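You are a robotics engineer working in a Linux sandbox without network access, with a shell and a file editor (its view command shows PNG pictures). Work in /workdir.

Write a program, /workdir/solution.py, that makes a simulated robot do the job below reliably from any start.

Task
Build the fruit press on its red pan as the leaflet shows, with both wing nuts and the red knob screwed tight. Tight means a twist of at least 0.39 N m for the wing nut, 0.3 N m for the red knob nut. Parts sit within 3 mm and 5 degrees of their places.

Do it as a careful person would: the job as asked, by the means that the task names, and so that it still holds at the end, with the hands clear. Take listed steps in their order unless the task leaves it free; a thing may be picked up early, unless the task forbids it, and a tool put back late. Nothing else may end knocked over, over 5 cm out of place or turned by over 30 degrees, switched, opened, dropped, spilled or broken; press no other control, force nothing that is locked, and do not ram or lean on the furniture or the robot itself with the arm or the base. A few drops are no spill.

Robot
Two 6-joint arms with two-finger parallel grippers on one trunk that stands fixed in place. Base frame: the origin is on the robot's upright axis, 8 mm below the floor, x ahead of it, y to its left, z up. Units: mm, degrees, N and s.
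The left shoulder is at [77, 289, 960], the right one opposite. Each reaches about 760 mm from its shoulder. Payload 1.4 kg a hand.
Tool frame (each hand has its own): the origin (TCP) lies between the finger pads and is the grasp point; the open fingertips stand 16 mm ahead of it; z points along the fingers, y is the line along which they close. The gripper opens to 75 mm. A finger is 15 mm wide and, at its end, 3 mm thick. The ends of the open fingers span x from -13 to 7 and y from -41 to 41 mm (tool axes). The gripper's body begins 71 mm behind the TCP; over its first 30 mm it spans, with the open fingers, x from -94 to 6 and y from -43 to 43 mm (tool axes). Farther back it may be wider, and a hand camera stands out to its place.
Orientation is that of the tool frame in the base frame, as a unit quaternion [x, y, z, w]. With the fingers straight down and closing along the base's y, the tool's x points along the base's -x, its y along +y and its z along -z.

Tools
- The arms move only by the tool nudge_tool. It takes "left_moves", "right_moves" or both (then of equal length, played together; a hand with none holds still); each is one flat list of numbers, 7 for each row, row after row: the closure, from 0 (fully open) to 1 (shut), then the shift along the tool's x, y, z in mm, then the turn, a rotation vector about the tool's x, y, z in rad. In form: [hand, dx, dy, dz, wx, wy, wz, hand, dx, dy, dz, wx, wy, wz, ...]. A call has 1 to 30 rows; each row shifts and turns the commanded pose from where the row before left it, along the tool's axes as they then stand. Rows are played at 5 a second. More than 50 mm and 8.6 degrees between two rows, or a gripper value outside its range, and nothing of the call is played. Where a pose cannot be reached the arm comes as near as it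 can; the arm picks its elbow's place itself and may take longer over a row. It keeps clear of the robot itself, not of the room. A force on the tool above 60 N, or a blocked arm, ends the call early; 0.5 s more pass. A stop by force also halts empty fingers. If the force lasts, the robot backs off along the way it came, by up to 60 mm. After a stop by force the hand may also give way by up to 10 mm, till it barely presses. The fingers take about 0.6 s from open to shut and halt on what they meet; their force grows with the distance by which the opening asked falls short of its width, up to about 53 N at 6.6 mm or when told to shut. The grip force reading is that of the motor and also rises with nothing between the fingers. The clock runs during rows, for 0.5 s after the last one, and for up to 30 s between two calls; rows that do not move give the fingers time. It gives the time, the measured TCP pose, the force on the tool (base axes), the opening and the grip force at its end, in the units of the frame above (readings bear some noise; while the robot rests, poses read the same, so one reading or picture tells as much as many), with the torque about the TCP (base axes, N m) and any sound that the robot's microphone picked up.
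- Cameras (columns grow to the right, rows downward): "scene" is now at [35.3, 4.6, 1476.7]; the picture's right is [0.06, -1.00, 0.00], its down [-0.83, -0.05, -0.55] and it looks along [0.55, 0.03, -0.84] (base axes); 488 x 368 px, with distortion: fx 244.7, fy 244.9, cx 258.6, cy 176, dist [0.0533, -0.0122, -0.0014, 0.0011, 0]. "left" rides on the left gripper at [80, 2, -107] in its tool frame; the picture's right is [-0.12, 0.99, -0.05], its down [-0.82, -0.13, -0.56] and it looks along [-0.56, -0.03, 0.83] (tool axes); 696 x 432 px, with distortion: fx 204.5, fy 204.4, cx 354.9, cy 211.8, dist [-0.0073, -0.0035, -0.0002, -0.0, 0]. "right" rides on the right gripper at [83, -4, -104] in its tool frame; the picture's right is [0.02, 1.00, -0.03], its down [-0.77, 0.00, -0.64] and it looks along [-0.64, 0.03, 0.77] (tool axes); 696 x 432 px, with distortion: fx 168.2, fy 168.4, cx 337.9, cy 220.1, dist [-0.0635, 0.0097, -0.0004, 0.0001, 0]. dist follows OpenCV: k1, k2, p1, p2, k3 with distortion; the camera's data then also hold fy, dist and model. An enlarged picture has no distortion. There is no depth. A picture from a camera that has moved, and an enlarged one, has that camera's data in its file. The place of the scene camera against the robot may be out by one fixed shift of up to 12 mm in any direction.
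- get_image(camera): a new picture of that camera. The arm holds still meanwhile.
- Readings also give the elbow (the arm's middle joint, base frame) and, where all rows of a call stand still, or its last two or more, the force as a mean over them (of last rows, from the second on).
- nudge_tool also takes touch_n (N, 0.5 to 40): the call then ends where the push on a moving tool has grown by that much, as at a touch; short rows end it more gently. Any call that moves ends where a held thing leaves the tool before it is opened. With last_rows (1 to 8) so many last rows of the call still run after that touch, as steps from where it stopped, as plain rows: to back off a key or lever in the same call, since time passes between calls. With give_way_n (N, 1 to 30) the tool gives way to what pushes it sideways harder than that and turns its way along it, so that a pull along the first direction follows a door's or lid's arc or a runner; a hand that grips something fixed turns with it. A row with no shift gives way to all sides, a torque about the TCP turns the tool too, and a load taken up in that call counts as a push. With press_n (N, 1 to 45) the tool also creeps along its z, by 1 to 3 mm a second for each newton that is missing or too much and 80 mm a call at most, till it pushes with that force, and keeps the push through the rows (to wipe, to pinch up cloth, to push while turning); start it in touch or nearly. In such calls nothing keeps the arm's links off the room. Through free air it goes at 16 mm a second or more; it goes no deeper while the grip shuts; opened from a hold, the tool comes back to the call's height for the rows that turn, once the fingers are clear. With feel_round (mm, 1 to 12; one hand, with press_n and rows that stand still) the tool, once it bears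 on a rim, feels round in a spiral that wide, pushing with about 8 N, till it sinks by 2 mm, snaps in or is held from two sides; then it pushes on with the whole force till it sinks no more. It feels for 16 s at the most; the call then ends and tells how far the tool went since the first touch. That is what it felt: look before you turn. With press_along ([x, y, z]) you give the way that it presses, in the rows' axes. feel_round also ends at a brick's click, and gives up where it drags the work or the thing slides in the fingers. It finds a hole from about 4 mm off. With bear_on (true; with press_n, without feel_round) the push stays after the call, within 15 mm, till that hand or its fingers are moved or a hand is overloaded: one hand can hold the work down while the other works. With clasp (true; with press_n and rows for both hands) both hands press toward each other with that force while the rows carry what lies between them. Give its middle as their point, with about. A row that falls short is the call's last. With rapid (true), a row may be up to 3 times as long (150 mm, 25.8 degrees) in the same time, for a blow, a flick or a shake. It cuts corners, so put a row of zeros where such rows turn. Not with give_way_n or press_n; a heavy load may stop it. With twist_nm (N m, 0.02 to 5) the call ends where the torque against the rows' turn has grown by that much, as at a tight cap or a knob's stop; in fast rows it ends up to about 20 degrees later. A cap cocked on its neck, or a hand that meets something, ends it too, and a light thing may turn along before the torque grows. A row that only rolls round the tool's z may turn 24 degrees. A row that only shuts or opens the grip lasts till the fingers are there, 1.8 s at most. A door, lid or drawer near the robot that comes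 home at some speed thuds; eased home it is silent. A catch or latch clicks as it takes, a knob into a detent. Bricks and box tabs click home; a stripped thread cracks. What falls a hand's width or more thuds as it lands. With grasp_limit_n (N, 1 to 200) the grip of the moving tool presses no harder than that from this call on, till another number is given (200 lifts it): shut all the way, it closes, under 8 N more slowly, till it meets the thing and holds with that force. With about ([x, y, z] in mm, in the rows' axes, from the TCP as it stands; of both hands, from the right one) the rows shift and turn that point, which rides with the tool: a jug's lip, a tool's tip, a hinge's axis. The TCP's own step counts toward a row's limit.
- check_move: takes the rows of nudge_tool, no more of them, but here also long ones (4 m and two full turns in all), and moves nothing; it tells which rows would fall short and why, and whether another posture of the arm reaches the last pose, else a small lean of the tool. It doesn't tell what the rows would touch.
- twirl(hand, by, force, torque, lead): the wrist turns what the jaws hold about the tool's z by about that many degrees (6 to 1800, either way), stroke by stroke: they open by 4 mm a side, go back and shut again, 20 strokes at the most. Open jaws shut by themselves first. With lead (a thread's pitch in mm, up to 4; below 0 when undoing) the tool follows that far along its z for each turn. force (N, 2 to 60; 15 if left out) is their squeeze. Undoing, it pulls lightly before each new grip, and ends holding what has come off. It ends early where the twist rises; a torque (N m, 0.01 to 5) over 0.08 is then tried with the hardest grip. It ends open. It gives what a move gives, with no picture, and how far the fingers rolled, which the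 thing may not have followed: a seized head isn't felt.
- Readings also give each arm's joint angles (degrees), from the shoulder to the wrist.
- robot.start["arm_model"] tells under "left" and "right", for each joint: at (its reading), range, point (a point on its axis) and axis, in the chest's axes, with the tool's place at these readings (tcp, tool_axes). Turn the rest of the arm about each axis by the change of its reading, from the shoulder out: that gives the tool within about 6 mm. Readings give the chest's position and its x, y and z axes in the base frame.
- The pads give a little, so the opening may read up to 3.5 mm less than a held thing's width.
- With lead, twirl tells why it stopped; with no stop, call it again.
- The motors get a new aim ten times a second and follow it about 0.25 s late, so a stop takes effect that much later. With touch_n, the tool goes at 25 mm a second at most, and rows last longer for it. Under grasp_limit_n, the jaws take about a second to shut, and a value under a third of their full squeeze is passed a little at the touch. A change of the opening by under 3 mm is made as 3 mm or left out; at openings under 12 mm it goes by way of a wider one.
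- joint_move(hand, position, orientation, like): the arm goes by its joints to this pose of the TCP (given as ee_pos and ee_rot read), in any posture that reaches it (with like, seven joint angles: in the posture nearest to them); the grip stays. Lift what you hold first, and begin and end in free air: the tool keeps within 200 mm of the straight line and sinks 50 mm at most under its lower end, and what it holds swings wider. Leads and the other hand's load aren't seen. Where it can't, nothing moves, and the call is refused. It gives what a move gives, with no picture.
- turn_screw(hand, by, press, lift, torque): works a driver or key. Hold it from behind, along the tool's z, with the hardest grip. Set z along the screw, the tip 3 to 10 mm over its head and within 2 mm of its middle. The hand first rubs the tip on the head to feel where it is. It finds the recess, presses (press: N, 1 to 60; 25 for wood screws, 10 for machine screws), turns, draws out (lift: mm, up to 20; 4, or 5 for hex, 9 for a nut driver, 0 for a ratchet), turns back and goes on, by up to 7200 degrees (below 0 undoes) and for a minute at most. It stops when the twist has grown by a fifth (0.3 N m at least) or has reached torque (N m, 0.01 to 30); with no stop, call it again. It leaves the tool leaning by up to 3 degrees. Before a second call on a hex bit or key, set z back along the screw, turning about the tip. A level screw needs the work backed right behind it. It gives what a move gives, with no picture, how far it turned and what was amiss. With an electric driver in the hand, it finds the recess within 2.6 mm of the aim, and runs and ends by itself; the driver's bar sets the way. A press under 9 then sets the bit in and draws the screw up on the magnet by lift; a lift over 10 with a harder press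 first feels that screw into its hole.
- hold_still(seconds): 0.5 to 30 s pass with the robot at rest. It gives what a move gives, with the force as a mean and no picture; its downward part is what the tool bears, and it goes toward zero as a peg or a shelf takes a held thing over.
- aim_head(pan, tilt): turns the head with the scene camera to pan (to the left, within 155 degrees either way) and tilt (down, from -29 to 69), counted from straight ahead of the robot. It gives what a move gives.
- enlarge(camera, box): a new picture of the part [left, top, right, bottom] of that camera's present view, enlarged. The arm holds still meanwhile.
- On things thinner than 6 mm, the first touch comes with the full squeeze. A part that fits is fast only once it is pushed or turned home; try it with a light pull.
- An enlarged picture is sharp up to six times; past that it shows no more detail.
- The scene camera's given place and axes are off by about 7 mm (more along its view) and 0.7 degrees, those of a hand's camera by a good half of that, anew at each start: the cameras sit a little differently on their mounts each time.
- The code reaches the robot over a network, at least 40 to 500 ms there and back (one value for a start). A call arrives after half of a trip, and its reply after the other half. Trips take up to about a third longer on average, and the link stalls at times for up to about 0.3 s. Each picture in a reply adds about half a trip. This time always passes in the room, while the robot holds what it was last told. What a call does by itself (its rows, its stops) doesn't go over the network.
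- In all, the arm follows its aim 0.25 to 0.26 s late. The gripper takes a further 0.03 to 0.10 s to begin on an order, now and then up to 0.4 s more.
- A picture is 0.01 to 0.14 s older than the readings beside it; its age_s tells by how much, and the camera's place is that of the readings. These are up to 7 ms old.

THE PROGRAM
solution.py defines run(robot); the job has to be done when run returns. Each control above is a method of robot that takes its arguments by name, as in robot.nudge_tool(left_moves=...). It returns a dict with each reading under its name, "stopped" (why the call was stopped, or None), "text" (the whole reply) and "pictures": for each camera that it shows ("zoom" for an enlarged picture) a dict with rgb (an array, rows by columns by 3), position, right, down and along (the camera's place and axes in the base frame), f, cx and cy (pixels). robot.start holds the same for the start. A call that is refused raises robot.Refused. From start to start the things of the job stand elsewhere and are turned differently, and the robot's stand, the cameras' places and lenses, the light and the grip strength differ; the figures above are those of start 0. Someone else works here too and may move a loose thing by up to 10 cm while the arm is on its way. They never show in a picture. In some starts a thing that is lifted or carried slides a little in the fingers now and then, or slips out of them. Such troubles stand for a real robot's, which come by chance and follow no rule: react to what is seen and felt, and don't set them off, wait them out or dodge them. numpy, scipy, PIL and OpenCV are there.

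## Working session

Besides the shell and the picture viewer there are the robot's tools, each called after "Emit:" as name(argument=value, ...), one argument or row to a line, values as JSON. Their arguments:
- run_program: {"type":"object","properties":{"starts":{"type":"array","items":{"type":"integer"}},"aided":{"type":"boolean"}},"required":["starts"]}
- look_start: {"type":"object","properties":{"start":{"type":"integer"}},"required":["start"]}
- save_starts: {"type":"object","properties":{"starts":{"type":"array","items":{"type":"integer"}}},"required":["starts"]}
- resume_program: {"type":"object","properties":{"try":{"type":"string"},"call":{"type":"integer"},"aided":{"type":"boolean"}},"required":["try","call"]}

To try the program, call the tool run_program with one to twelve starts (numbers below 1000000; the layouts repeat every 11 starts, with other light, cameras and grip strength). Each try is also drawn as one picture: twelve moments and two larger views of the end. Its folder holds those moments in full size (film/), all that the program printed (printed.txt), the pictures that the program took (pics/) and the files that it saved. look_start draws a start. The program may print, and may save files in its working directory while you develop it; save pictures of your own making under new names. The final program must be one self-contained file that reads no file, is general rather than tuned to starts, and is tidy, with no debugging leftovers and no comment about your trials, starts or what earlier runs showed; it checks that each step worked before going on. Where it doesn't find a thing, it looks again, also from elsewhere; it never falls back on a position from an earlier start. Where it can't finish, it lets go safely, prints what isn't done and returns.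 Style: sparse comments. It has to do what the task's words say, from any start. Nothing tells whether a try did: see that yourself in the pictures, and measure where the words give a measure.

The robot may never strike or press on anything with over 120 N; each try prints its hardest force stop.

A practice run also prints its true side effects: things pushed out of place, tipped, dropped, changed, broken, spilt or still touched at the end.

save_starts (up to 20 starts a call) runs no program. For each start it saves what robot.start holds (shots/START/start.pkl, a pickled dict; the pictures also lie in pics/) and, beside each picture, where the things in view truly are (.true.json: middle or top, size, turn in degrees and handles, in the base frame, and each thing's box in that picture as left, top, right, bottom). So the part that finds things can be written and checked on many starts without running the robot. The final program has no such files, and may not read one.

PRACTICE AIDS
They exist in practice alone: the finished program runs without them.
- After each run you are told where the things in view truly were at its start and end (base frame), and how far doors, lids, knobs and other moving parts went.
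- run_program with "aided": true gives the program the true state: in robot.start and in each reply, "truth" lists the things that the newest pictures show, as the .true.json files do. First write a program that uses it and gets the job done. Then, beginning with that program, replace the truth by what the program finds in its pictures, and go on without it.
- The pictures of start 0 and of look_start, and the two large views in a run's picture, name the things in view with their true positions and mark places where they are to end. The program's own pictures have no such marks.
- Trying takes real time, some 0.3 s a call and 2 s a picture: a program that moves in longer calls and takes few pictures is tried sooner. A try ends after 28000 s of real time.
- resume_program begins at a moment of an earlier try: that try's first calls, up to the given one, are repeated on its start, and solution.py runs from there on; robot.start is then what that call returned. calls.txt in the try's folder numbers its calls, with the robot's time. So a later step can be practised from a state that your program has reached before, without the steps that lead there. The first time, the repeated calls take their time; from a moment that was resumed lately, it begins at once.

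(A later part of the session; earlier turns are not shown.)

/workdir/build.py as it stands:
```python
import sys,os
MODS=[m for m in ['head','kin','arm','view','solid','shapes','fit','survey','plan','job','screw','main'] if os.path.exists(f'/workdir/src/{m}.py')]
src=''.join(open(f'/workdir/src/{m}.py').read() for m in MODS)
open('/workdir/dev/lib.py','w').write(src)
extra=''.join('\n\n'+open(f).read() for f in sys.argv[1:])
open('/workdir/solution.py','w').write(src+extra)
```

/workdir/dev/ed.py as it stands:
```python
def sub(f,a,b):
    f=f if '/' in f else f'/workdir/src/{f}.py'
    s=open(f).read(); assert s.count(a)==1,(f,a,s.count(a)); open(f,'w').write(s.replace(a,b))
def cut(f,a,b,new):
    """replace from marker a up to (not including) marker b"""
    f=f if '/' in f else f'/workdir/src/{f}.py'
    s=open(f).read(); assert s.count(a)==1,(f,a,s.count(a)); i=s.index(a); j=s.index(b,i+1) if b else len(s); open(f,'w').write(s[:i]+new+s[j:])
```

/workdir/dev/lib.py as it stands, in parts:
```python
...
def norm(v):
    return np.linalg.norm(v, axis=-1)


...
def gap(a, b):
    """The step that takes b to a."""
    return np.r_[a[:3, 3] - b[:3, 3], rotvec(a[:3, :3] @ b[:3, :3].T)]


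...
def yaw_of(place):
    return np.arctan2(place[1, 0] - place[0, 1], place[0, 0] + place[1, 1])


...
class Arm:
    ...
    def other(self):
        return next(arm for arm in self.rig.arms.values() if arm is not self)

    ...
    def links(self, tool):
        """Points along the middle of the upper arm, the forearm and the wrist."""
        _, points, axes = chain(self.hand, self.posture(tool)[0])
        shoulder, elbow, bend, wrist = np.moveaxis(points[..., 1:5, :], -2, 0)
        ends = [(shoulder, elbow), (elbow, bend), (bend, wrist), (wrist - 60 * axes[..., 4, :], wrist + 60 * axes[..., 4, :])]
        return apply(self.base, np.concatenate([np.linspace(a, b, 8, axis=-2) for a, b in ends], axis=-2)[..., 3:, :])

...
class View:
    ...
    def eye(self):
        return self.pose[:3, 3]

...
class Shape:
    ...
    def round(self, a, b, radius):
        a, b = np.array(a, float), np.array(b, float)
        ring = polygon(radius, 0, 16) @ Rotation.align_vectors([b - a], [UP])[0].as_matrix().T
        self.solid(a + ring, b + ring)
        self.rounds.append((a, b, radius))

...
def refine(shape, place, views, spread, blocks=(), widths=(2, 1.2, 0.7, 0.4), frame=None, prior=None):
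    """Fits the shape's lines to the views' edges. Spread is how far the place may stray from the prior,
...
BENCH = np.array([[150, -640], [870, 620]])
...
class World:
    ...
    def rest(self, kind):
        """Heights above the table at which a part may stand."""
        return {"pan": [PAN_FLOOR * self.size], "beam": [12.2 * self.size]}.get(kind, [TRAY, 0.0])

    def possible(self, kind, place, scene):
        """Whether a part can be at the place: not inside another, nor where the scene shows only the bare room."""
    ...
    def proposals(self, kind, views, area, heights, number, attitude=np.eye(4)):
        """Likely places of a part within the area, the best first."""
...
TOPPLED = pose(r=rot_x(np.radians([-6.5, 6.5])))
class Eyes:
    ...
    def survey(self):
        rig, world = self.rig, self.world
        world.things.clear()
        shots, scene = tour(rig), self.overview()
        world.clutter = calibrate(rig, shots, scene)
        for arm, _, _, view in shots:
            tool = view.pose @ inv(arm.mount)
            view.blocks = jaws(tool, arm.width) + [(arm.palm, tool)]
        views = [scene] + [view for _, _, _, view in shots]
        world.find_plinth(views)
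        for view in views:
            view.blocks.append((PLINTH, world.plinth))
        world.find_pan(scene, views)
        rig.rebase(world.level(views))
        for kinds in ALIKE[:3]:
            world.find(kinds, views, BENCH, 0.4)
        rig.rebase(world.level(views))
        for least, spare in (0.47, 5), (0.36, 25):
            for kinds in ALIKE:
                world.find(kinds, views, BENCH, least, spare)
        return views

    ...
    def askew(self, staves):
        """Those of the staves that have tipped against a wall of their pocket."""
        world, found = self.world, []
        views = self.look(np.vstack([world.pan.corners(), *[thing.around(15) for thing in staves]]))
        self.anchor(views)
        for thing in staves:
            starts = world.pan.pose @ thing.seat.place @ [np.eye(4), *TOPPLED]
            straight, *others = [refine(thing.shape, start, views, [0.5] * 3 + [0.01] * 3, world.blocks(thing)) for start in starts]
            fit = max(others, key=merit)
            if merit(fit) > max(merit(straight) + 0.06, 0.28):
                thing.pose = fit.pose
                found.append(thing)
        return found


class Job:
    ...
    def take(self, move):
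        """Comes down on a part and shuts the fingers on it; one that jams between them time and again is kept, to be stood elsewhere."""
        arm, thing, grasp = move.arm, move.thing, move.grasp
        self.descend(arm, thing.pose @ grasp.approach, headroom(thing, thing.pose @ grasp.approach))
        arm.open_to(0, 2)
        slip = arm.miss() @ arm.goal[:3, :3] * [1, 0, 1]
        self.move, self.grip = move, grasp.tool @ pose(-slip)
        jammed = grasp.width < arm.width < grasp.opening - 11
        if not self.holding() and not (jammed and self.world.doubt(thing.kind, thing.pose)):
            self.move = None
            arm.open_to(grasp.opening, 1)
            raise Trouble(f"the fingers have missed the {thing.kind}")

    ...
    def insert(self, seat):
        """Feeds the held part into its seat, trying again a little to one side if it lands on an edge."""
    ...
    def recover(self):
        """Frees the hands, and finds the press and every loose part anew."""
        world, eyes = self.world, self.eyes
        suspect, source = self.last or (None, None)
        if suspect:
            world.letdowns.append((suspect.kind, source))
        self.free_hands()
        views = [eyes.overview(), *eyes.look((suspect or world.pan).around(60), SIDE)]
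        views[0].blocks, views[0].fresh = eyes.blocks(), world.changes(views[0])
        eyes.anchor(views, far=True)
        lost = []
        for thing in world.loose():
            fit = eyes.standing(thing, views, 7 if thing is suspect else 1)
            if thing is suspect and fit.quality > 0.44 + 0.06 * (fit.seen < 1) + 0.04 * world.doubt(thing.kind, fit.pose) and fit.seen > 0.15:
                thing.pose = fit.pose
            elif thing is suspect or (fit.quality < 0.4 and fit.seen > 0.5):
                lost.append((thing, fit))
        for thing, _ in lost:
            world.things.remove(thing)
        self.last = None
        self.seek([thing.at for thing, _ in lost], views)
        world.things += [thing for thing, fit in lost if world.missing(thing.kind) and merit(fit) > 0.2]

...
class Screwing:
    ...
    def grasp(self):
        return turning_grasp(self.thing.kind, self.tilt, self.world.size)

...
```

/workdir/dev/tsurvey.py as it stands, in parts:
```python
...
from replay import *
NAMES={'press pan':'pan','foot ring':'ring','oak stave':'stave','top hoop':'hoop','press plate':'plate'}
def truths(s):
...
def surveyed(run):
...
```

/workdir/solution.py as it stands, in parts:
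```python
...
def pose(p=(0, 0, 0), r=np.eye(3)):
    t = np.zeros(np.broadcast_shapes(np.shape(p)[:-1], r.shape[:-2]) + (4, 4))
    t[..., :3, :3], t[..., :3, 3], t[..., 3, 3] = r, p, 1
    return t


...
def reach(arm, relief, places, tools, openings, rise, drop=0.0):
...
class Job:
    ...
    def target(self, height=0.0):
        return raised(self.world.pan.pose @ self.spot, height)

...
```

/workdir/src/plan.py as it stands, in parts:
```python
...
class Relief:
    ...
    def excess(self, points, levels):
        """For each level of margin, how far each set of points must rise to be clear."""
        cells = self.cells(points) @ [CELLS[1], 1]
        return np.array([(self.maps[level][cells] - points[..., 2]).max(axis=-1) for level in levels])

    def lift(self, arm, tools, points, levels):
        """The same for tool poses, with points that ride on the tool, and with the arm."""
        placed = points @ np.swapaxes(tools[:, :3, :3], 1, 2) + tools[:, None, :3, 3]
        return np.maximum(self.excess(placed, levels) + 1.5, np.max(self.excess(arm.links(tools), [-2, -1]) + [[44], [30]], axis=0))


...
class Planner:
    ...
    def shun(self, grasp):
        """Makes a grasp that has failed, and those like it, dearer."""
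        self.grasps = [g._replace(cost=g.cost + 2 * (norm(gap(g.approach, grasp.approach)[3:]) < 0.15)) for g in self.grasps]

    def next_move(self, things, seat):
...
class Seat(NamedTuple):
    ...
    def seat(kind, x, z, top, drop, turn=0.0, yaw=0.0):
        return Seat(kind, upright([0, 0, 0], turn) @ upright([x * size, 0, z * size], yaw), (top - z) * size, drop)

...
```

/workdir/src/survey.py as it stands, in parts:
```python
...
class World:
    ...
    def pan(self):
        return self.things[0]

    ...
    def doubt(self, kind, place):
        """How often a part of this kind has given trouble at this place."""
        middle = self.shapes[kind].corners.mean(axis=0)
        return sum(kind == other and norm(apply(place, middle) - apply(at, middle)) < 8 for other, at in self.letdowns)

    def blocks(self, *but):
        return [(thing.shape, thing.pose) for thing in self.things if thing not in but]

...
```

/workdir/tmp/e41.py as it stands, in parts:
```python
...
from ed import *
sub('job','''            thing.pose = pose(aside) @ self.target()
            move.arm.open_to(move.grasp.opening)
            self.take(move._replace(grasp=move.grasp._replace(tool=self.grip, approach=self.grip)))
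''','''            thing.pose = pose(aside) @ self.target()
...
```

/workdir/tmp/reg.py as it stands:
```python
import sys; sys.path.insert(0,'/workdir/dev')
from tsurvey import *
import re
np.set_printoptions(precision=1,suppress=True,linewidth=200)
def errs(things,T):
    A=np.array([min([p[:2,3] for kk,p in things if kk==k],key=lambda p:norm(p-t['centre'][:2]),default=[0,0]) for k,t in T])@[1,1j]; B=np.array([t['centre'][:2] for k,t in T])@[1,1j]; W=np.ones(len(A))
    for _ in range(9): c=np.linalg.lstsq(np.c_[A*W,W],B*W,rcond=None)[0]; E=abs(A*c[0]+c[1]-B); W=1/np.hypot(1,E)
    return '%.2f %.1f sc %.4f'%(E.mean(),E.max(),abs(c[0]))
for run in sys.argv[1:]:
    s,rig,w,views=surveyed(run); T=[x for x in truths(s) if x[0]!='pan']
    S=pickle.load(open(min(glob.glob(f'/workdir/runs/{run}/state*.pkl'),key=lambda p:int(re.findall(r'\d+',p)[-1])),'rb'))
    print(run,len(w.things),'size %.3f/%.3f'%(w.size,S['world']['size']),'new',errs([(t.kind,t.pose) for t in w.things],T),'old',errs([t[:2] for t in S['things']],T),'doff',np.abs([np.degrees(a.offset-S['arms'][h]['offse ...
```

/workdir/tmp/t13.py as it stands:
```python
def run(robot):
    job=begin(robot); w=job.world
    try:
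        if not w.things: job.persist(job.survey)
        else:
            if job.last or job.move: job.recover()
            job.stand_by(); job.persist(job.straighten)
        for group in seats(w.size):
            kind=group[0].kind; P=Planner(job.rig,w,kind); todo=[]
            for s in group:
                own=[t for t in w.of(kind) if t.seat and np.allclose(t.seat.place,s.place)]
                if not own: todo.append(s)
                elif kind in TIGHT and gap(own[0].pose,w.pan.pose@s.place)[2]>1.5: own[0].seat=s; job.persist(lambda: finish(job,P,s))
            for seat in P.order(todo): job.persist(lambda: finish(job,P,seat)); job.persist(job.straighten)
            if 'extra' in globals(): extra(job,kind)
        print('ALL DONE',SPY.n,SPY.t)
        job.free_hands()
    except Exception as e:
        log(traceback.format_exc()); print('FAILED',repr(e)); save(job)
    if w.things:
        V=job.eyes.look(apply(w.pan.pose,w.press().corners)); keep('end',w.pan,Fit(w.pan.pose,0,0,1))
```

View /workdir/tmp/a.png

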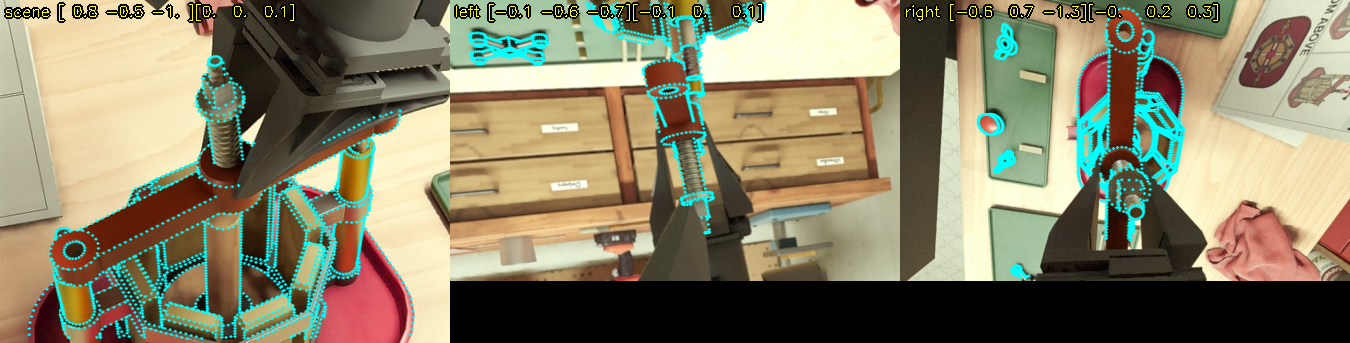

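```bash
cd /workdir && sed -i "s/'press plate':'plate'}/'press plate':'plate','screw beam':'beam'}/" dev/tsurvey.py && cat > tmp/reg3.py <<'E'
import sys; sys.path.insert(0,'/workdir/dev')
from tsurvey import *
np.set_printoptions(precision=2,suppress=True,linewidth=200)
s,rig,w,views=surveyed('036_start26')
w.things.pop(); p=np.array([485.9,-401.2,749.8])
_pk=lib.peaks
def pk(scores,places,cell,number,*a):
    r=_pk(scores,places,cell,400,*a)
    for i,(sc,pl) in enumerate(r):
        if norm((pl[:3,3]-p)[:2])<9: print('  tile',places[0][:3,3],'rank',i,'%.3f'%sc,pl[:3,3],np.degrees(yaw_of(pl)).round(),w.possible('stave',pl,views[0]))
    return r[:number*F]
lib.peaks=pk
for F in 1,4:
    P=w.proposals('stave',views,BENCH,[np.mean(w.rest('stave'))],27); print(F,[i for i,q in enumerate(P) if norm((q[:3,3]-p)[:2])<9])
print(np.array([q[:2,3] for q in P]).T)
E
python3 tmp/reg3.py
```

```text
  tile [ 420.   -370.    747.66] rank 7 0.131 [ 486.   -400.    747.66] 120.0 True
  tile [ 420.   -370.    747.66] rank 56 0.076 [ 478.   -398.    747.66] 0.0 True
1 []
  tile [ 420.   -370.    747.66] rank 7 0.131 [ 486.   -400.    747.66] 120.0 True
  tile [ 420.   -370.    747.66] rank 56 0.076 [ 478.   -398.    747.66] 0.0 True
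4 []
[[ 598.  594.  494.  634.  614.  604.  600.  430.  592.  628.  552.  574.  576.  548.  440.  430.  442.  452.  446.  588.  698.  430.  632.  430.  506.  598.  604.]
 [-356. -366.  542. -352. -326. -372. -382.  618. -342. -386. -350. -380. -386. -382.  538.  608. -396.  550.  548. -438.  472.  572. -378.  594.  556. -332. -416.]]
```

```bash
cd /workdir && python3 - <<'E'
import sys; sys.path.insert(0,'dev')
from ed import *
sub('job','for least, spare in (0.47, 5), (0.36, 25):','for least, spare in (0.47, 5), (0.47, 90), (0.36, 25):')
E
python3 build.py dev/hook.py tmp/t13.py; (python3 tmp/reg.py 036_start26 040_start33 040_start36 042_start37 > tmp/r1.txt 2>&1 &  python3 tmp/reg.py 042_start38 043_start39 043_start40 043_start43 > tmp/r2.txt 2>&1; wait); cat tmp/r1.txt tmp/r2.txt
```

```text
Still running in the background as job /tmp/bash_jobs.1000/5fddddbfcbcf (pid 18393).
```

```bash
cd /workdir && cat tmp/r1.txt tmp/r2.txt; python3 build.py; wc solution.py; awk 'length>130' solution.py | wc -l; awk 'length>130 {print FILENAME": "FNR": "length}' src/*.py; grep -n "#" solution.py
```

```text
036_start26 21 size 1.014/1.014 new 0.35 0.8 sc 1.0005 old 0.31 0.7 sc 1.0006 doff [0.  0.  0.1 0.1 0.  0.1]
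040_start33 21 size 0.997/0.997 new 0.42 0.7 sc 1.0004 old 0.45 0.8 sc 1.0013 doff [0. 0. 0. 0. 0. 0.]
040_start36 21 size 1.071/1.071 new 0.40 0.7 sc 0.9979 old 0.39 0.8 sc 0.9982 doff [0.  0.  0.  0.1 0.  0. ]
042_start37 21 size 1.014/1.013 new 0.41 0.7 sc 1.0004 old 0.44 0.8 sc 1.0005 doff [0.  0.1 0.  0.1 0.  0. ]
042_start38 21 size 1.049/1.048 new 0.46 1.4 sc 0.9982 old 0.48 1.4 sc 0.9990 doff [0.  0.1 0.1 0.1 0.  0. ]
043_start39 21 size 1.059/1.059 new 0.60 1.8 sc 0.9984 old 0.54 1.8 sc 0.9984 doff [0.  0.1 0.  0.1 0.  0. ]
043_start40 21 size 1.013/1.014 new 0.40 0.8 sc 1.0000 old 0.41 0.9 sc 0.9993 doff [0.  0.1 0.1 0.1 0.  0. ]
043_start43 21 size 1.005/1.005 new 0.41 0.6 sc 0.9986 old 0.40 0.6 sc 0.9986 doff [0.  0.  0.1 0.1 0.  0. ]
  2637  15534 129194 solution.py
7
src/job.py: 127: 132
src/job.py: 226: 137
src/job.py: 351: 135
src/job.py: 457: 142
src/plan.py: 56: 132
src/plan.py: 213: 132
src/survey.py: 220: 134
1371:        # A rail or a rim fits just as well a little farther along.
1595:# For each way in which a part may lie: its width, and where along its axis to pinch it.
```

```bash
cd /workdir && cat > tmp/e48.py <<'E'
import sys; sys.path.insert(0,'dev')
from ed import *
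sub('job','''            starts = world.pan.pose @ thing.seat.place @ [np.eye(4), *TOPPLED]
            straight, *others = [refine(thing.shape, start, views, [0.5] * 3 + [0.01] * 3, world.blocks(thing)) for start in starts]
''','''            straight, *others = [refine(thing.shape, start, views, [0.5] * 3 + [0.01] * 3, world.blocks(thing))
                                 for start in world.pan.pose @ thing.seat.place @ [np.eye(4), *TOPPLED]]
''')
sub('job','"""Comes down on a part and shuts the fingers on it; one that jams between them time and again is kept, to be stood elsewhere."""',
 '"""Comes down on a part and shuts the fingers; one that keeps jamming between them is kept, to be stood elsewhere."""')
sub('job','''            if thing is suspect and fit.quality > 0.44 + 0.06 * (fit.seen < 1) + 0.04 * world.doubt(thing.kind, fit.pose) and fit.seen > 0.15:
''','''            sure = 0.44 + 0.06 * (fit.seen < 1) + 0.04 * world.doubt(thing.kind, fit.pose)
            if thing is suspect and fit.quality > sure and fit.seen > 0.15:
''')
sub('plan','''        return np.maximum(self.excess(placed, levels) + 1.5, np.max(self.excess(arm.links(tools), [-2, -1]) + [[44], [30]], axis=0))
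''','''        for_links = np.max(self.excess(arm.links(tools), [-2, -1]) + [[44], [30]], axis=0)
        return np.maximum(self.excess(placed, levels) + 1.5, for_links)
''')
sub('plan','''        self.grasps = [g._replace(cost=g.cost + 2 * (norm(gap(g.approach, grasp.approach)[3:]) < 0.15)) for g in self.grasps]
''','''        alike = lambda other: norm(gap(other.approach, grasp.approach)[3:]) < 0.15
        self.grasps = [g._replace(cost=g.cost + 2 * alike(g)) for g in self.grasps]
''') if 0 else None
E
python3 tmp/e48.py; sed -n 213,215p src/plan.py;  sed -n 218,222p src/survey.py; awk 'length>130 {print FILENAME": "FNR": "$0}' src/*.py
```

```text
        approaches, tools = np.array([g.approach for g in self.grasps]), np.array([g.tool for g in self.grasps])
        picks = {arm: reach(arm, relief, place @ self.twins, approaches, [g.opening for g in self.grasps], 35) for arm in self.arms}
        racked = any(norm(gap(place, thing.home)[:3]) < 10 for thing in self.world.of("stave")
                          [10, 10, 30, 0.01, 0.01, 0.2], (), widths=(6, 4, 2.5, 1.5)).pose
        own = best_views(views, rough[:3, 3], 70, 10)
        trials = [(size, pose(scene.eye + size * (rough[:3, 3] - scene.eye), rough[:3, :3])) for size in np.arange(0.89, 1.13, 0.005)]
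        size, place = max(trials, key=lambda t: scan(SHAPES["pan"].scaled(t[0]), [t[1]], own, 3.0).item())
        for heights in range(-24, 25, 6), [0]:
src/job.py: 351:             thing.pose, grip = pose(aside) @ self.target(), self.grip @ pose([0, -0.5 * aside @ (self.target() @ self.grip)[:3, 1], 0])
src/plan.py: 214:         picks = {arm: reach(arm, relief, place @ self.twins, approaches, [g.opening for g in self.grasps], 35) for arm in self.arms}
src/survey.py: 220:         trials = [(size, pose(scene.eye + size * (rough[:3, 3] - scene.eye), rough[:3, :3])) for size in np.arange(0.89, 1.13, 0.005)]
```

```bash
cd /workdir && cat > tmp/e49.py <<'E'
import sys; sys.path.insert(0,'dev')
from ed import *
sub('job','''            thing.pose, grip = pose(aside) @ self.target(), self.grip @ pose([0, -0.5 * aside @ (self.target() @ self.grip)[:3, 1], 0])
''','''            thing.pose = pose(aside) @ self.target()
            grip = self.grip @ pose([0, -0.5 * aside @ (self.target() @ self.grip)[:3, 1], 0])
''')
sub('plan','''        picks = {arm: reach(arm, relief, place @ self.twins, approaches, [g.opening for g in self.grasps], 35) for arm in self.arms}
''','''        picks = {arm: reach(arm, relief, place @ self.twins, approaches, [g.opening for g in self.grasps], 35)
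                 for arm in self.arms}
''')
sub('survey','''rough[:3, :3])) for size in np.arange(0.89, 1.13, 0.005)]''','''rough[:3, :3]))
                  for size in np.arange(0.89, 1.13, 0.005)]''')
E
python3 tmp/e49.py; echo "import resource" >> /dev/null; sed -i "s/print('ALL DONE',SPY.n,SPY.t)/import resource; print('ALL DONE',SPY.n,SPY.t,resource.getrusage(0).ru_maxrss\/\/1024,'MB',round(time.process_time()),round(time.time()-T0))/" tmp/t13.py; python3 build.py dev/hook.py tmp/t13.py && cp solution.py tmp/sol_044.py && python3 -c "import solution"
```

```text
(no output)
```

Emit:
run_program(
  starts=[41,42,44,45,46,47],
  aided=true,
)

```text
start 41: the program ran to its end; ended at 2390 s after 1159 calls; force stops 0; side effects: none; picture: runs/045_start41/film.png
truly, at the start (base frame, mm): press pan middle [574.0, 112.0, 842.0], turned -84.0 degrees; foot ring middle [384.0, 374.0, 761.0], turned -95.0 degrees; oak stave middle [515.0, -105.0, 801.0], turned 97.0 degrees; oak stave middle [548.0, -155.0, 801.0], turned 103.0 degrees; oak stave middle [548.0, -215.0, 801.0], turned 86.0 degrees; oak stave middle [644.0, -94.0, 797.0], turned 166.0 degrees; oak stave middle [571.0, -99.0, 801.0], turned 97.0 degrees; oak stave middle [578.0, -157.0, 801.0], turned 97.0 degrees; oak stave middle [674.0, -210.0, 797.0], turned 124.0 degrees; oak stave middle [742.0, -280.0, 797.0], turned 57.0 degrees; long sleeve middle [447.0, -132.0, 784.0], turned 170.0 degrees; short sleeve middle [484.0, -202.0, 775.0], turned 107.0 degrees; long sleeve middle [463.0, -254.0, 784.0], turned -177.0 degrees; short sleeve middle [501.0, -282.0, 775.0], turned 166.0 degrees; top hoop middle [543.0, 405.0, 761.0], turned -112.0 degrees; press plate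 middle [344.0, -150.0, 818.0], turned -69.0 degrees
truly, at the end (base frame, mm): press pan middle [569.0, 111.0, 842.0], turned -87.0 degrees; foot ring middle [578.0, 112.0, 774.0], turned -87.0 degrees; oak stave middle [633.0, 115.0, 818.0], turned 93.0 degrees; oak stave middle [575.0, 166.0, 818.0], turned -177.0 degrees; oak stave middle [615.0, 153.0, 818.0], turned 138.0 degrees; oak stave middle [582.0, 58.0, 818.0], turned -177.0 degrees; oak stave middle [619.0, 76.0, 818.0], turned 49.0 degrees; oak stave middle [524.0, 109.0, 818.0], turned 93.0 degrees; oak stave middle [542.0, 70.0, 818.0], turned 138.0 degrees; oak stave middle [537.0, 148.0, 818.0], turned -132.0 degrees; long sleeve middle [574.0, 205.0, 809.0], turned -155.0 degrees; short sleeve middle [584.0, 19.0, 880.0], turned 114.0 degrees; long sleeve middle [584.0, 20.0, 809.0], turned -173.0 degrees; short sleeve middle [573.0, 205.0, 880.0], turned -140.0 degrees; top hoop middle [578.0, 112.0, 849.0], turned -87.0 degrees; press plate middle [579.0, 112.0, 830.0], turned 17.0 degrees
69 a ring has been moved
124 a stave has been moved
The nut is tight at 0.71 N m.
The nut is tight at 0.97 N m.
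The knob is tight at 0.50 N m.
ALL DONE 1156 2384.6 433 MB 412 4072

start 42: the program ran to its end; ended at 2173 s after 1110 calls; force stops 0; side effects: none; picture: runs/045_start42/film.png
truly, at the start (base frame, mm): press pan middle [483.0, 151.0, 839.0], turned -87.0 degrees; foot ring middle [305.0, 425.0, 762.0], turned 98.0 degrees; oak stave middle [508.0, -241.0, 800.0], turned 72.0 degrees; oak stave middle [420.0, -255.0, 800.0], turned 10.0 degrees; oak stave middle [504.0, -174.0, 800.0], turned -66.0 degrees; oak stave middle [482.0, -278.0, 800.0], turned 93.0 degrees; oak stave middle [623.0, -73.0, 795.0], turned -163.0 degrees; oak stave middle [618.0, -262.0, 795.0], turned 84.0 degrees; oak stave middle [721.0, -65.0, 795.0], turned -24.0 degrees; oak stave middle [516.0, -300.0, 800.0], turned -82.0 degrees; long sleeve middle [445.0, -195.0, 784.0], turned -141.0 degrees; short sleeve middle [401.0, -103.0, 775.0], turned 126.0 degrees; long sleeve middle [409.0, -152.0, 784.0], turned 56.0 degrees; short sleeve middle [406.0, -292.0, 775.0], turned 53.0 degrees; top hoop middle [464.0, 441.0, 762.0], turned -49.0 degrees; press plate middle [314.0, -135.0, 815.0], turned -152.0 degrees
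truly, at the end (base frame, mm): press pan middle [480.0, 149.0, 839.0], turned -89.0 degrees; foot ring middle [489.0, 149.0, 774.0], turned 91.0 degrees; oak stave middle [527.0, 113.0, 816.0], turned 46.0 degrees; oak stave middle [542.0, 150.0, 816.0], turned 91.0 degrees; oak stave middle [453.0, 112.0, 816.0], turned -44.0 degrees; oak stave middle [488.0, 201.0, 816.0], turned -179.0 degrees; oak stave middle [491.0, 98.0, 816.0], turned -179.0 degrees; oak stave middle [452.0, 185.0, 816.0], turned -134.0 degrees; oak stave middle [525.0, 186.0, 816.0], turned -44.0 degrees; oak stave middle [438.0, 149.0, 816.0], turned 91.0 degrees; long sleeve middle [491.0, 61.0, 807.0], turned -79.0 degrees; short sleeve middle [491.0, 61.0, 875.0], turned 75.0 degrees; long sleeve middle [488.0, 238.0, 807.0], turned 92.0 degrees; short sleeve middle [489.0, 238.0, 875.0], turned 49.0 degrees; top hoop middle [489.0, 149.0, 845.0], turned -89.0 degrees; press plate middle [490.0, 149.0, 827.0], turned -83.0 degrees
511 askew 2
523 askew 1
The nut is tight at 1.41 N m.
The nut is tight at 0.64 N m.
The knob is tight at 0.55 N m.
ALL DONE 1107 2168.9 409 MB 393 3924

start 44: the program ran to its end; ended at 2201 s after 1160 calls; force stops 0; side effects: none; picture: runs/045_start44/film.png
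truly, at the start (base frame, mm): press pan middle [570.0, 83.0, 839.0], turned -96.0 degrees; foot ring middle [574.0, 381.0, 762.0], turned -129.0 degrees; oak stave middle [499.0, -147.0, 800.0], turned -137.0 degrees; oak stave middle [573.0, -178.0, 800.0], turned -81.0 degrees; oak stave middle [472.0, -121.0, 800.0], turned 86.0 degrees; oak stave middle [688.0, -291.0, 795.0], turned 127.0 degrees; oak stave middle [663.0, -112.0, 795.0], turned 3.0 degrees; oak stave middle [727.0, -131.0, 795.0], turned -101.0 degrees; oak stave middle [772.0, -175.0, 795.0], turned 62.0 degrees; oak stave middle [678.0, -192.0, 795.0], turned 173.0 degrees; long sleeve middle [522.0, -255.0, 783.0], turned 155.0 degrees; short sleeve middle [468.0, -259.0, 774.0], turned -105.0 degrees; long sleeve middle [487.0, -203.0, 783.0], turned -140.0 degrees; short sleeve middle [477.0, -321.0, 774.0], turned -8.0 degrees; top hoop middle [414.0, 365.0, 762.0], turned -92.0 degrees; press plate middle [408.0, -158.0, 815.0], turned 114.0 degrees
truly, at the end (base frame, mm): press pan middle [568.0, 82.0, 839.0], turned -98.0 degrees; foot ring middle [577.0, 81.0, 773.0], turned -98.0 degrees; oak stave middle [609.0, 39.0, 815.0], turned -143.0 degrees; oak stave middle [619.0, 113.0, 815.0], turned -53.0 degrees; oak stave middle [629.0, 74.0, 815.0], turned 82.0 degrees; oak stave middle [570.0, 30.0, 815.0], turned 172.0 degrees; oak stave middle [584.0, 133.0, 815.0], turned -7.0 degrees; oak stave middle [526.0, 89.0, 815.0], turned -97.0 degrees; oak stave middle [536.0, 50.0, 815.0], turned -53.0 degrees; oak stave middle [546.0, 123.0, 815.0], turned -142.0 degrees; long sleeve middle [589.0, 169.0, 806.0], turned -103.0 degrees; short sleeve middle [565.0, -6.0, 874.0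], turned -107.0 degrees; long sleeve middle [565.0, -6.0, 806.0], turned -139.0 degrees; short sleeve middle [590.0, 168.0, 874.0], turned -161.0 degrees; top hoop middle [576.0, 81.0, 845.0], turned -98.0 degrees; press plate middle [577.0, 82.0, 827.0], turned 99.0 degrees
239 a stave has been moved
The nut is tight at 0.75 N m.
The nut is tight at 0.76 N m.
The knob is tight at 0.53 N m.
ALL DONE 1157 2196.3 416 MB 401 3912

start 45: the program ran to its end; ended at 2246 s after 1165 calls; force stops 0; side effects: none; picture: runs/045_start45/film.png
truly, at the start (base frame, mm): press pan middle [388.0, -153.0, 843.0], turned -96.0 degrees; foot ring middle [273.0, 156.0, 763.0], turned 109.0 degrees; oak stave middle [315.0, -414.0, 802.0], turned 111.0 degrees; oak stave middle [347.0, -454.0, 802.0], turned 88.0 degrees; oak stave middle [375.0, -408.0, 802.0], turned -84.0 degrees; oak stave middle [473.0, -420.0, 797.0], turned 176.0 degrees; oak stave middle [505.0, -385.0, 797.0], turned -22.0 degrees; oak stave middle [489.0, -494.0, 797.0], turned -38.0 degrees; oak stave middle [561.0, -546.0, 797.0], turned 179.0 degrees; oak stave middle [399.0, -573.0, 802.0], turned 88.0 degrees; long sleeve middle [268.0, -537.0, 785.0], turned -71.0 degrees; short sleeve middle [273.0, -384.0, 776.0], turned 15.0 degrees; long sleeve middle [270.0, -469.0, 785.0], turned -151.0 degrees; short sleeve middle [283.0, -568.0, 776.0], turned -139.0 degrees; top hoop middle [433.0, 137.0, 763.0], turned -67.0 degrees; press plate middle [207.0, -412.0, 818.0], turned 163.0 degrees
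truly, at the end (base frame, mm): press pan middle [387.0, -153.0, 843.0], turned -97.0 degrees; foot ring middle [396.0, -154.0, 775.0], turned 83.0 degrees; oak stave middle [451.0, -161.0, 819.0], turned -96.0 degrees; oak stave middle [430.0, -196.0, 819.0], turned -142.0 degrees; oak stave middle [390.0, -209.0, 819.0], turned -7.0 degrees; oak stave middle [439.0, -121.0, 819.0], turned 129.0 degrees; oak stave middle [403.0, -100.0, 819.0], turned -5.0 degrees; oak stave middle [354.0, -189.0, 819.0], turned -52.0 degrees; oak stave middle [363.0, -111.0, 819.0], turned -141.0 degrees; oak stave middle [343.0, -148.0, 819.0], turned -97.0 degrees; long sleeve middle [385.0, -246.0, 809.0], turned 108.0 degrees; short sleeve middle [406.0, -63.0, 880.0], turned 6.0 degrees; long sleeve middle [406.0, -63.0, 809.0], turned -7.0 degrees; short sleeve middle [385.0, -245.0, 880.0], turned -121.0 degrees; top hoop middle [396.0, -154.0, 850.0], turned -96.0 degrees; press plate middle [396.0, -153.0, 831.0], turned 141.0 degrees
71 a ring has been moved
491 askew 1
645 the nut is no longer where it was
679 the fingers have missed the nut
707 the nut is no longer where it was
732 the nut is no longer where it was
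The nut is tight at 0.76 N m.
The nut is tight at 0.65 N m.
The knob is tight at 0.50 N m.
ALL DONE 1162 2241.5 526 MB 492 4008

start 46: the program ran to its end; ended at 2000 s after 1056 calls; force stops 0; side effects: none; picture: runs/045_start46/film.png
truly, at the start (base frame, mm): press pan middle [496.0, -108.0, 824.0], turned -77.0 degrees; foot ring middle [344.0, 139.0, 746.0], turned 85.0 degrees; oak stave middle [543.0, -373.0, 784.0], turned -70.0 degrees; oak stave middle [422.0, -390.0, 784.0], turned 102.0 degrees; oak stave middle [478.0, -370.0, 784.0], turned 29.0 degrees; oak stave middle [500.0, -514.0, 784.0], turned 85.0 degrees; oak stave middle [655.0, -417.0, 779.0], turned 28.0 degrees; oak stave middle [639.0, -356.0, 779.0], turned 123.0 degrees; oak stave middle [644.0, -535.0, 779.0], turned 29.0 degrees; oak stave middle [674.0, -484.0, 779.0], turned 143.0 degrees; long sleeve middle [442.0, -355.0, 768.0], turned -18.0 degrees; short sleeve middle [492.0, -421.0, 758.0], turned 5.0 degrees; long sleeve middle [431.0, -312.0, 768.0], turned 76.0 degrees; short sleeve middle [458.0, -520.0, 758.0], turned 92.0 degrees; top hoop middle [517.0, 145.0, 746.0], turned 74.0 degrees; press plate middle [365.0, -344.0, 800.0], turned -75.0 degrees
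truly, at the end (base frame, mm): press pan middle [495.0, -107.0, 824.0], turned -78.0 degrees; foot ring middle [505.0, -105.0, 758.0], turned 102.0 degrees; oak stave middle [549.0, -135.0, 800.0], turned 57.0 degrees; oak stave middle [534.0, -61.0, 800.0], turned 147.0 degrees; oak stave middle [557.0, -94.0, 800.0], turned 102.0 degrees; oak stave middle [476.0, -150.0, 800.0], turned 146.0 degrees; oak stave middle [453.0, -116.0, 800.0], turned 102.0 degrees; oak stave middle [516.0, -157.0, 800.0], turned -169.0 degrees; oak stave middle [495.0, -54.0, 800.0], turned 12.0 degrees; oak stave middle [461.0, -76.0, 800.0], turned -123.0 degrees; long sleeve middle [486.0, -17.0, 791.0], turned -106.0 degrees; short sleeve middle [486.0, -17.0, 860.0], turned 29.0 degrees; long sleeve middle [522.0, -193.0, 791.0], turned 101.0 degrees; short sleeve middle [523.0, -193.0, 860.0], turned 52.0 degrees; top hoop middle [504.0, -105.0, 830.0], turned 102.0 degrees; press plate middle [504.0, -105.0, 812.0], turned -103.0 degrees
67 a ring has been moved
477 askew 1
500 the plate is not in the fingers as it should be
The nut is tight at 0.63 N m.
The nut is tight at 0.78 N m.
The knob is tight at 0.57 N m.
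ALL DONE 1053 1995.5 473 MB 417 3721

start 47: the program ran to its end; ended at 2466 s after 1127 calls; force stops 0; side effects: none; picture: runs/045_start47/film.png
truly, at the start (base frame, mm): press pan middle [559.0, 142.0, 829.0], turned -69.0 degrees; foot ring middle [379.0, 401.0, 747.0], turned -42.0 degrees; oak stave middle [534.0, -119.0, 787.0], turned 96.0 degrees; oak stave middle [540.0, -178.0, 787.0], turned 96.0 degrees; oak stave middle [573.0, -228.0, 787.0], turned 97.0 degrees; oak stave middle [583.0, -322.0, 787.0], turned 139.0 degrees; oak stave middle [779.0, -256.0, 782.0], turned 6.0 degrees; oak stave middle [685.0, -169.0, 782.0], turned -108.0 degrees; oak stave middle [711.0, -230.0, 782.0], turned 133.0 degrees; oak stave middle [678.0, -96.0, 782.0], turned 93.0 degrees; long sleeve middle [456.0, -234.0, 770.0], turned 76.0 degrees; short sleeve middle [453.0, -127.0, 760.0], turned -156.0 degrees; long sleeve middle [460.0, -195.0, 770.0], turned 178.0 degrees; short sleeve middle [507.0, -290.0, 760.0], turned -54.0 degrees; top hoop middle [540.0, 424.0, 747.0], turned 136.0 degrees; press plate middle [375.0, -158.0, 804.0], turned -167.0 degrees
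truly, at the end (base frame, mm): press pan middle [554.0, 142.0, 829.0], turned -74.0 degrees; foot ring middle [562.0, 145.0, 759.0], turned -74.0 degrees; oak stave middle [611.0, 117.0, 804.0], turned 60.0 degrees; oak stave middle [617.0, 160.0, 804.0], turned 106.0 degrees; oak stave middle [589.0, 194.0, 804.0], turned 151.0 degrees; oak stave middle [547.0, 199.0, 804.0], turned -164.0 degrees; oak stave middle [578.0, 91.0, 804.0], turned 16.0 degrees; oak stave middle [508.0, 129.0, 804.0], turned -74.0 degrees; oak stave middle [513.0, 172.0, 804.0], turned -119.0 degrees; oak stave middle [535.0, 96.0, 804.0], turned 151.0 degrees; long sleeve middle [537.0, 236.0, 795.0], turned 115.0 degrees; short sleeve middle [590.0, 54.0, 868.0], turned 159.0 degrees; long sleeve middle [589.0, 54.0, 795.0], turned -74.0 degrees; short sleeve middle [537.0, 236.0, 868.0], turned 89.0 degrees; top hoop middle [563.0, 145.0, 836.0], turned 106.0 degrees; press plate middle [561.0, 144.0, 817.0], turned 126.0 degrees
289 a short sleeve has been moved
528 the plate is not in the fingers as it should be
The nut is tight at 0.70 N m.
The nut is tight at 0.66 N m.
The knob is tight at 0.49 N m.
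ALL DONE 1124 2459.0 409 MB 402 4165
```

```bash
cd /workdir; awk '$1>=634 && $1<=775' runs/045_start45/log.txt | grep -v "STATE\|anchor" | cut -c1-170; echo; awk '$1>=488 && $1<=530' runs/045_start46/log.txt | grep -v "STATE\|anchor\|standing"| cut -c1-200; echo;  awk '$1>=515 && $1<=555' runs/045_start47/log.txt | grep -v "STATE\|anchor\|standing"| cut -c1-200; echo; grep -B22 "BORE 1.41" runs/045_start42/log.txt | cut -c1-170
```

```text
 634  1045  1606   SEATED beam q0.62 s2.7 [ 0.1  0.5 -1.4][ 0.1 -0.   0.2]
 639  1054  1617   ASKEW []
 639  1054  1624 MOVE nut [181.9 -54.9 753.1] left direct cost 9.2 tilt 45 w 43.5 short 0.0
 643  1071  1637     WATCH [-1.5  0.9  0.3] [-0.2  0.7 -0.1] 0.41/1.8 0.44/1.4 0.47/1.4
 645  1071  1639     standing q0.38 s1.8 [-0.1  0.7 -1.1][ 0.2  0.1 -0.6]
 645  1071  1639 TROUBLE the nut is no longer where it was [55.0, 75.0] ['persist', '<lambda>', 'finish', 'fill', 'pick']
 664  1079  1659     standing q0.70 s1.4 [-0.1  0.1 -0.2][-0.2  0.2  0. ]
 664  1079  1659     standing q0.65 s0.6 [-0.   0.2  0.8][-0.1  0.1  0.9]
 664  1079  1659     standing q0.70 s1.8 [ 0.2 -0.  -0.5][-0.1 -0.1  0.3]
 664  1079  1659     standing q0.82 s0.2 [ 0.4 -0.4 -0.1][0.  0.  0.5]
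 664  1079  1666 MOVE nut [182.1 -54.9 752.6] right direct cost 10.3 tilt -30 w 43.5 short 0.0
 669  1101  1679     WATCH [-2.3 -4.7 -0.7] [-0.2 -0.2  0.6] 0.65/1.4 0.70/1.4
 671  1101  1681     standing q0.47 s1.8 [-0.1 -0.2 -0.2][-0.1 -0.  -0.1]
 677  1113  1688     descended [ 0.4  1.1 -1.2][-0.2 -0.1  0. ] [-0.4 -1.1 -0.5]
 678  1114  1689     shut 3.8
 679  1116  1691 TROUBLE the fingers have missed the nut [75.0, 55.0] ['<lambda>', 'finish', 'fill', 'pick', 'take']
 699  1125  1710     standing q0.68 s1.4 [-0.1  0.1 -0.4][-0.2  0.2  0. ]
 699  1125  1710     standing q0.73 s0.5 [0.  0.2 1. ][-0.   0.   1.4]
 699  1125  1710     standing q0.14 s1.8 [-2.7  4.7 -0.7][  0.   -0.1 -39.2]
 699  1125  1710     standing q0.83 s0.2 [ 0.4 -0.4 -0. ][0.  0.  0.6]
 699  1125  1710   SEEK [[182.  -55.2 752.3]]
 701  1125  1731   FOUND nut [166.6 -53.6 753.3] up 1.00 least 0.42 q0.70 s1.3
 701  1125  1738 MOVE nut [166.6 -53.6 753.3] left STAGE cost 2.2 tilt 0 w 19.5 short 0.0
 705  1161  1755     WATCH [-1.4  1.3 -0.2] [0.6 1.  0.7] 0.00/0.0 0.77/0.4 0.80/0.4
 707  1161  1756     standing q0.00 s0.0 [ 0. -0.  0.][ 0. -0. -0.]
 707  1161  1756     standing q0.00 s0.0 [ 0. -0.  0.][ 0. -0. -0.]
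 707  1161  1756 TROUBLE the nut is no longer where it was [30.8, 75.0] ['persist', '<lambda>', 'finish', 'fill', 'pick']
 726  1169  1774     standing q0.67 s1.4 [-0.6  0.3 -0.3][-0.2  0.1  0. ]
 726  1169  1774     standing q0.77 s0.4 [ 0.2 -0.   0. ][-0.  0.  1.]
 726  1169  1774     standing q0.84 s0.2 [ 0.4 -0.4 -0. ][0.  0.  0.6]
 726  1169  1775     standing q0.63 s1.3 [-0.8 -0.5 -0.4][ 0.1  0.2 -0.4]
 726  1169  1781 MOVE nut [165.7 -54.1 752.9] left STAGE cost 5.2 tilt 0 w 19.5 short 0.0
 730  1189  1792     WATCH [-1.   0.  -0.9] [ 0.7 -1.2  0. ] 0.74/0.4 0.81/0.4
 732  1189  1793     standing q0.00 s0.0 [ 0. -0.  0.][0. 0. 0.]
 732  1189  1793     standing q0.00 s0.0 [ 0. -0.  0.][0. 0. 0.]
 732  1189  1793 TROUBLE the nut is no longer where it was [30.5, 75.0] ['persist', '<lambda>', 'finish', 'fill', 'pick']
 751  1197  1811     standing q0.68 s1.4 [-0.2  0.1 -0.1][-0.2  0.1 -0. ]
 751  1197  1811     standing q0.78 s0.4 [ 0.2 -0.   0. ][-0.  0.  1.]
 751  1197  1811     standing q0.83 s0.2 [ 0.4 -0.4 -0. ][0.  0.  0.5]
 751  1197  1811     standing q0.67 s1.3 [ 0.4 -0.3 -0. ][-0.   0.   0.4]
 751  1197  1817 MOVE nut [166.2 -54.4 752.9] left STAGE cost 4.3 tilt -15 w 19.5 short 0.0
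 755  1217  1829     WATCH [-3.3 -0.1 -1.6] [-0.4 -0.1 -0.4] 0.56/0.7 0.67/0.4
 757  1217  1830     standing q0.58 s0.1 [0.  0.5 0.1][ 0.  -0.   4.8]
 757  1217  1830     standing q0.58 s0.1 [0.  0.5 0.1][ 0.  -0.   4.8]
 763  1229  1838     descended [ 1.2 -1.6  0.3][-0.1  0.  -0.2] [-0.3  0.6  0.1]
 764  1231  1840     shut 18.5
 766  1234  1844     gripped 18.5 [ 0.2 -1.6  0.5] [-1.   0.2  0.1]
 770  1238  1853     in_hand q0.54 s2.2 [-0.3 -0.2  1.6][-0.2 -0.9  1.9]
 772  1243  1858     aimed [ 0.8 -0.8  0.1] [-0.1  0.1 -0.5]
 773  1245  1861     sink -2.5 [ 0.1 -0.1 -1.4] [0.  0.8 1. ] 18.5
 775  1248  1863 MOVE nut [282.  -18.  747.3] right direct cost 2.3 tilt 15 w 19.5 short 0.0

 489   804  1323   ASKEW []
 489   804  1323 MOVE plate [ 361.9 -341.6  740.8] right direct cost 0.2 tilt 23 w 20.6 short 0.0
 493   812  1331     WATCH [-0.7  0.6  0.1] [0.1 0.4 0.6] 0.60/1.1 0.71/2.0 0.72/1.7 0.76/2.0 0.79/1.1
 498   819  1336     descended [0.2 0.7 0.3][ 0.  -0.2  0. ] [0.2 0.5 0.2]
 499   820  1338     shut 19.7
 499   820  1338     gripped 19.7 [-0.1  0.8  0.3] [0.5 0.2 0.1]
 500   823  1341   !! nudge_tool stopped in row 8 (right hand): the held thing left the tool; the commanded pose is now the measured one ['stopped in row 8 (right hand): the held thing left the tool; 
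 500   823  1341 TROUBLE the plate is not in the fingers as it should be [75.0, 0.0] ['<lambda>', 'finish', 'fill', 'insert', 'travel', 'check']
 516   828  1361   SEEK [[ 437.4 -285.4  881.5]]
 518   828  1375   FOUND plate [ 387.8 -341.4  741.1] up 1.00 least 0.42 q0.77 s1.9
 518   828  1375 MOVE plate [ 387.8 -341.4  741.1] right direct cost 0.6 tilt 38 w 20.6 short 0.0
 522   850  1386     WATCH [ 0.5 -0.6  1.3] [ 0.3  0.1 -0.1] 0.59/1.0 0.70/1.1 0.70/1.0 0.72/0.7 0.77/1.6
 527   856  1391     descended [0.4 0.3 0.1][ 0.1 -0.  -0.1] [-0.2 -0.5  0.5]
 528   858  1393     shut 19.7
 528   858  1393     gripped 19.7 [0.3 0.3 0.7] [-1.   0.6 -0.1]

 515   996  1424   ASKEW []
 515   996  1424 MOVE plate [ 364.9 -161.8  738.6] left direct cost 0.4 tilt 30 w 21.8 short 0.0
 521  1011  1435     WATCH [-2.6  2.7 -4.1] [ 3.6 -3.2  0.7] 0.53/1.8 0.57/0.8 0.66/1.9 0.68/2.0 0.74/1.0
 526  1020  1441     descended [-0.2 -0.6  0.6][-0.2 -0.1 -0.1] [-1.1  0.6  0.3]
 527  1022  1443     shut 20.8
 527  1022  1443     gripped 20.8 [-0.2 -0.1  0.6] [ 0.9 -0.1  1.9]
 528  1024  1445   !! nudge_tool stopped in row 7 (left hand): the held thing left the tool; the commanded pose is now the measured one ['stopped in row 7 (left hand): the held thing left the tool; th
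 528  1024  1445 TROUBLE the plate is not in the fingers as it should be [0.0, 74.8] ['<lambda>', 'finish', 'fill', 'insert', 'travel', 'check']
 542  1036  1464     PRESS MOVED [554.8 141.9 751.3] 111.3
 542  1036  1466   SEEK [[441.2 -93.2 824. ]]
 544  1036  1483   FOUND plate [ 388.9 -144.6  739.5] up 1.00 least 0.42 q0.68 s2.7
 544  1036  1483 MOVE plate [ 388.9 -144.6  739.5] left direct cost 0.9 tilt 45 w 21.8 short 0.0
 550  1069  1499     WATCH [1.  0.7 1. ] [-1.4  3.5  0.1] 0.36/1.0 0.50/1.9 0.61/0.6 0.66/1.6 0.75/1.0

 789  1442  2300     descended [-0.3  0.3 -0.1][-0.1  0.1 -0.2] [0.4 0.1 0.2]
 790  1444  2308     shut 18.9
 791  1445  2318     swing 76 [3.8 2.8 1.9][-0.3  0.2 -3.4] [ 1.8 -3.5  3.2] tw 1.09 w 19.2 G 59.3 H [-0.1 -0.4  1. ]
 791  1445  2318   STROKE F [ 0.2  2.8 -1.3][ 0.   0.  18.8]
 792  1446  2323     swing 79 [3.1 1.9 1.9][-0.5 -0.7 -1.3] [ 0.1 -2.8  0.7] tw 0.62 w 18.5 G 59.0 H [ 0.  -0.3  1. ]
 795  1448  2332     PRESS MOVED [489.4 154.8 763.7] 91.0
 795  1448  2332     anchor q0.53 s1.0 [0. 0. 0.][-0. -0.  0.]
 795  1448  2333   SEATED nut q0.66 s1.0 [-0.3  0.2 -1.1][-0.3 -0.1 14.4]
 795  1448  2333     pan [([481.0, 149.0, 839.0], -89.0)]
 795  1448  2333   BORE 0.15 held 4.5 [-0.1 -0.3  0.6][-0.2  0.6  1. ] [-0.5  1.3  1. ]
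 795  1448  2333   BEAR yaw 105 [ 5.9 45.   5.  75. ]
 798  1453  2354     anchor q0.60 s1.2 [ 0.9  0.1 -0. ][0.  0.  0.2]
 798  1453  2355   SEATED nut q0.60 s1.2 [-0.4  0.2 -1.1][ 0.5 -0.4 15.1]
 798  1453  2355     pan [([481.0, 149.0, 839.0], -89.0)]
 801  1461  2380     descended [0.1 1.6 1.1][0.2 0.1 0.1] [ 1.6  1.1 -0.5]
 802  1463  2388     shut 17.8
 803  1465  2396     swing 66 [0.2 0.9 0.3][ 0.6  2.5 -5.6] [ 3.1 -2.1  4.1] tw 1.43 w 18.5 G 59.0 H [ 0.  -0.4  1.1]
 803  1465  2396   STROKE F [-0.4  0.2 -1.1][ 0.   0.  11.6]
 804  1466  2401     swing 71 [0.2 0.9 0.3][ 0.6  1.4 -1.7] [-2.3 -2.6  2.6] tw 0.33 w 17.8 G 59.5 H [-0.1 -0.4  1.1]
 807  1467  2409     anchor q0.60 s1.1 [ 0.1 -0.1  0. ][ 0.   0.  -0.2]
 807  1467  2410   SEATED nut q0.58 s0.8 [-0.8  0.4 -1.5][ 0.1 -0.  11.1]
 807  1467  2410     pan [([480.0, 149.0, 839.0], -89.0)]
 807  1467  2410   BORE 1.41 held 4.5 [-0.1 -0.4  0.6][-0.3  0.7  1.1] [0.5 1.5 2.2]
```

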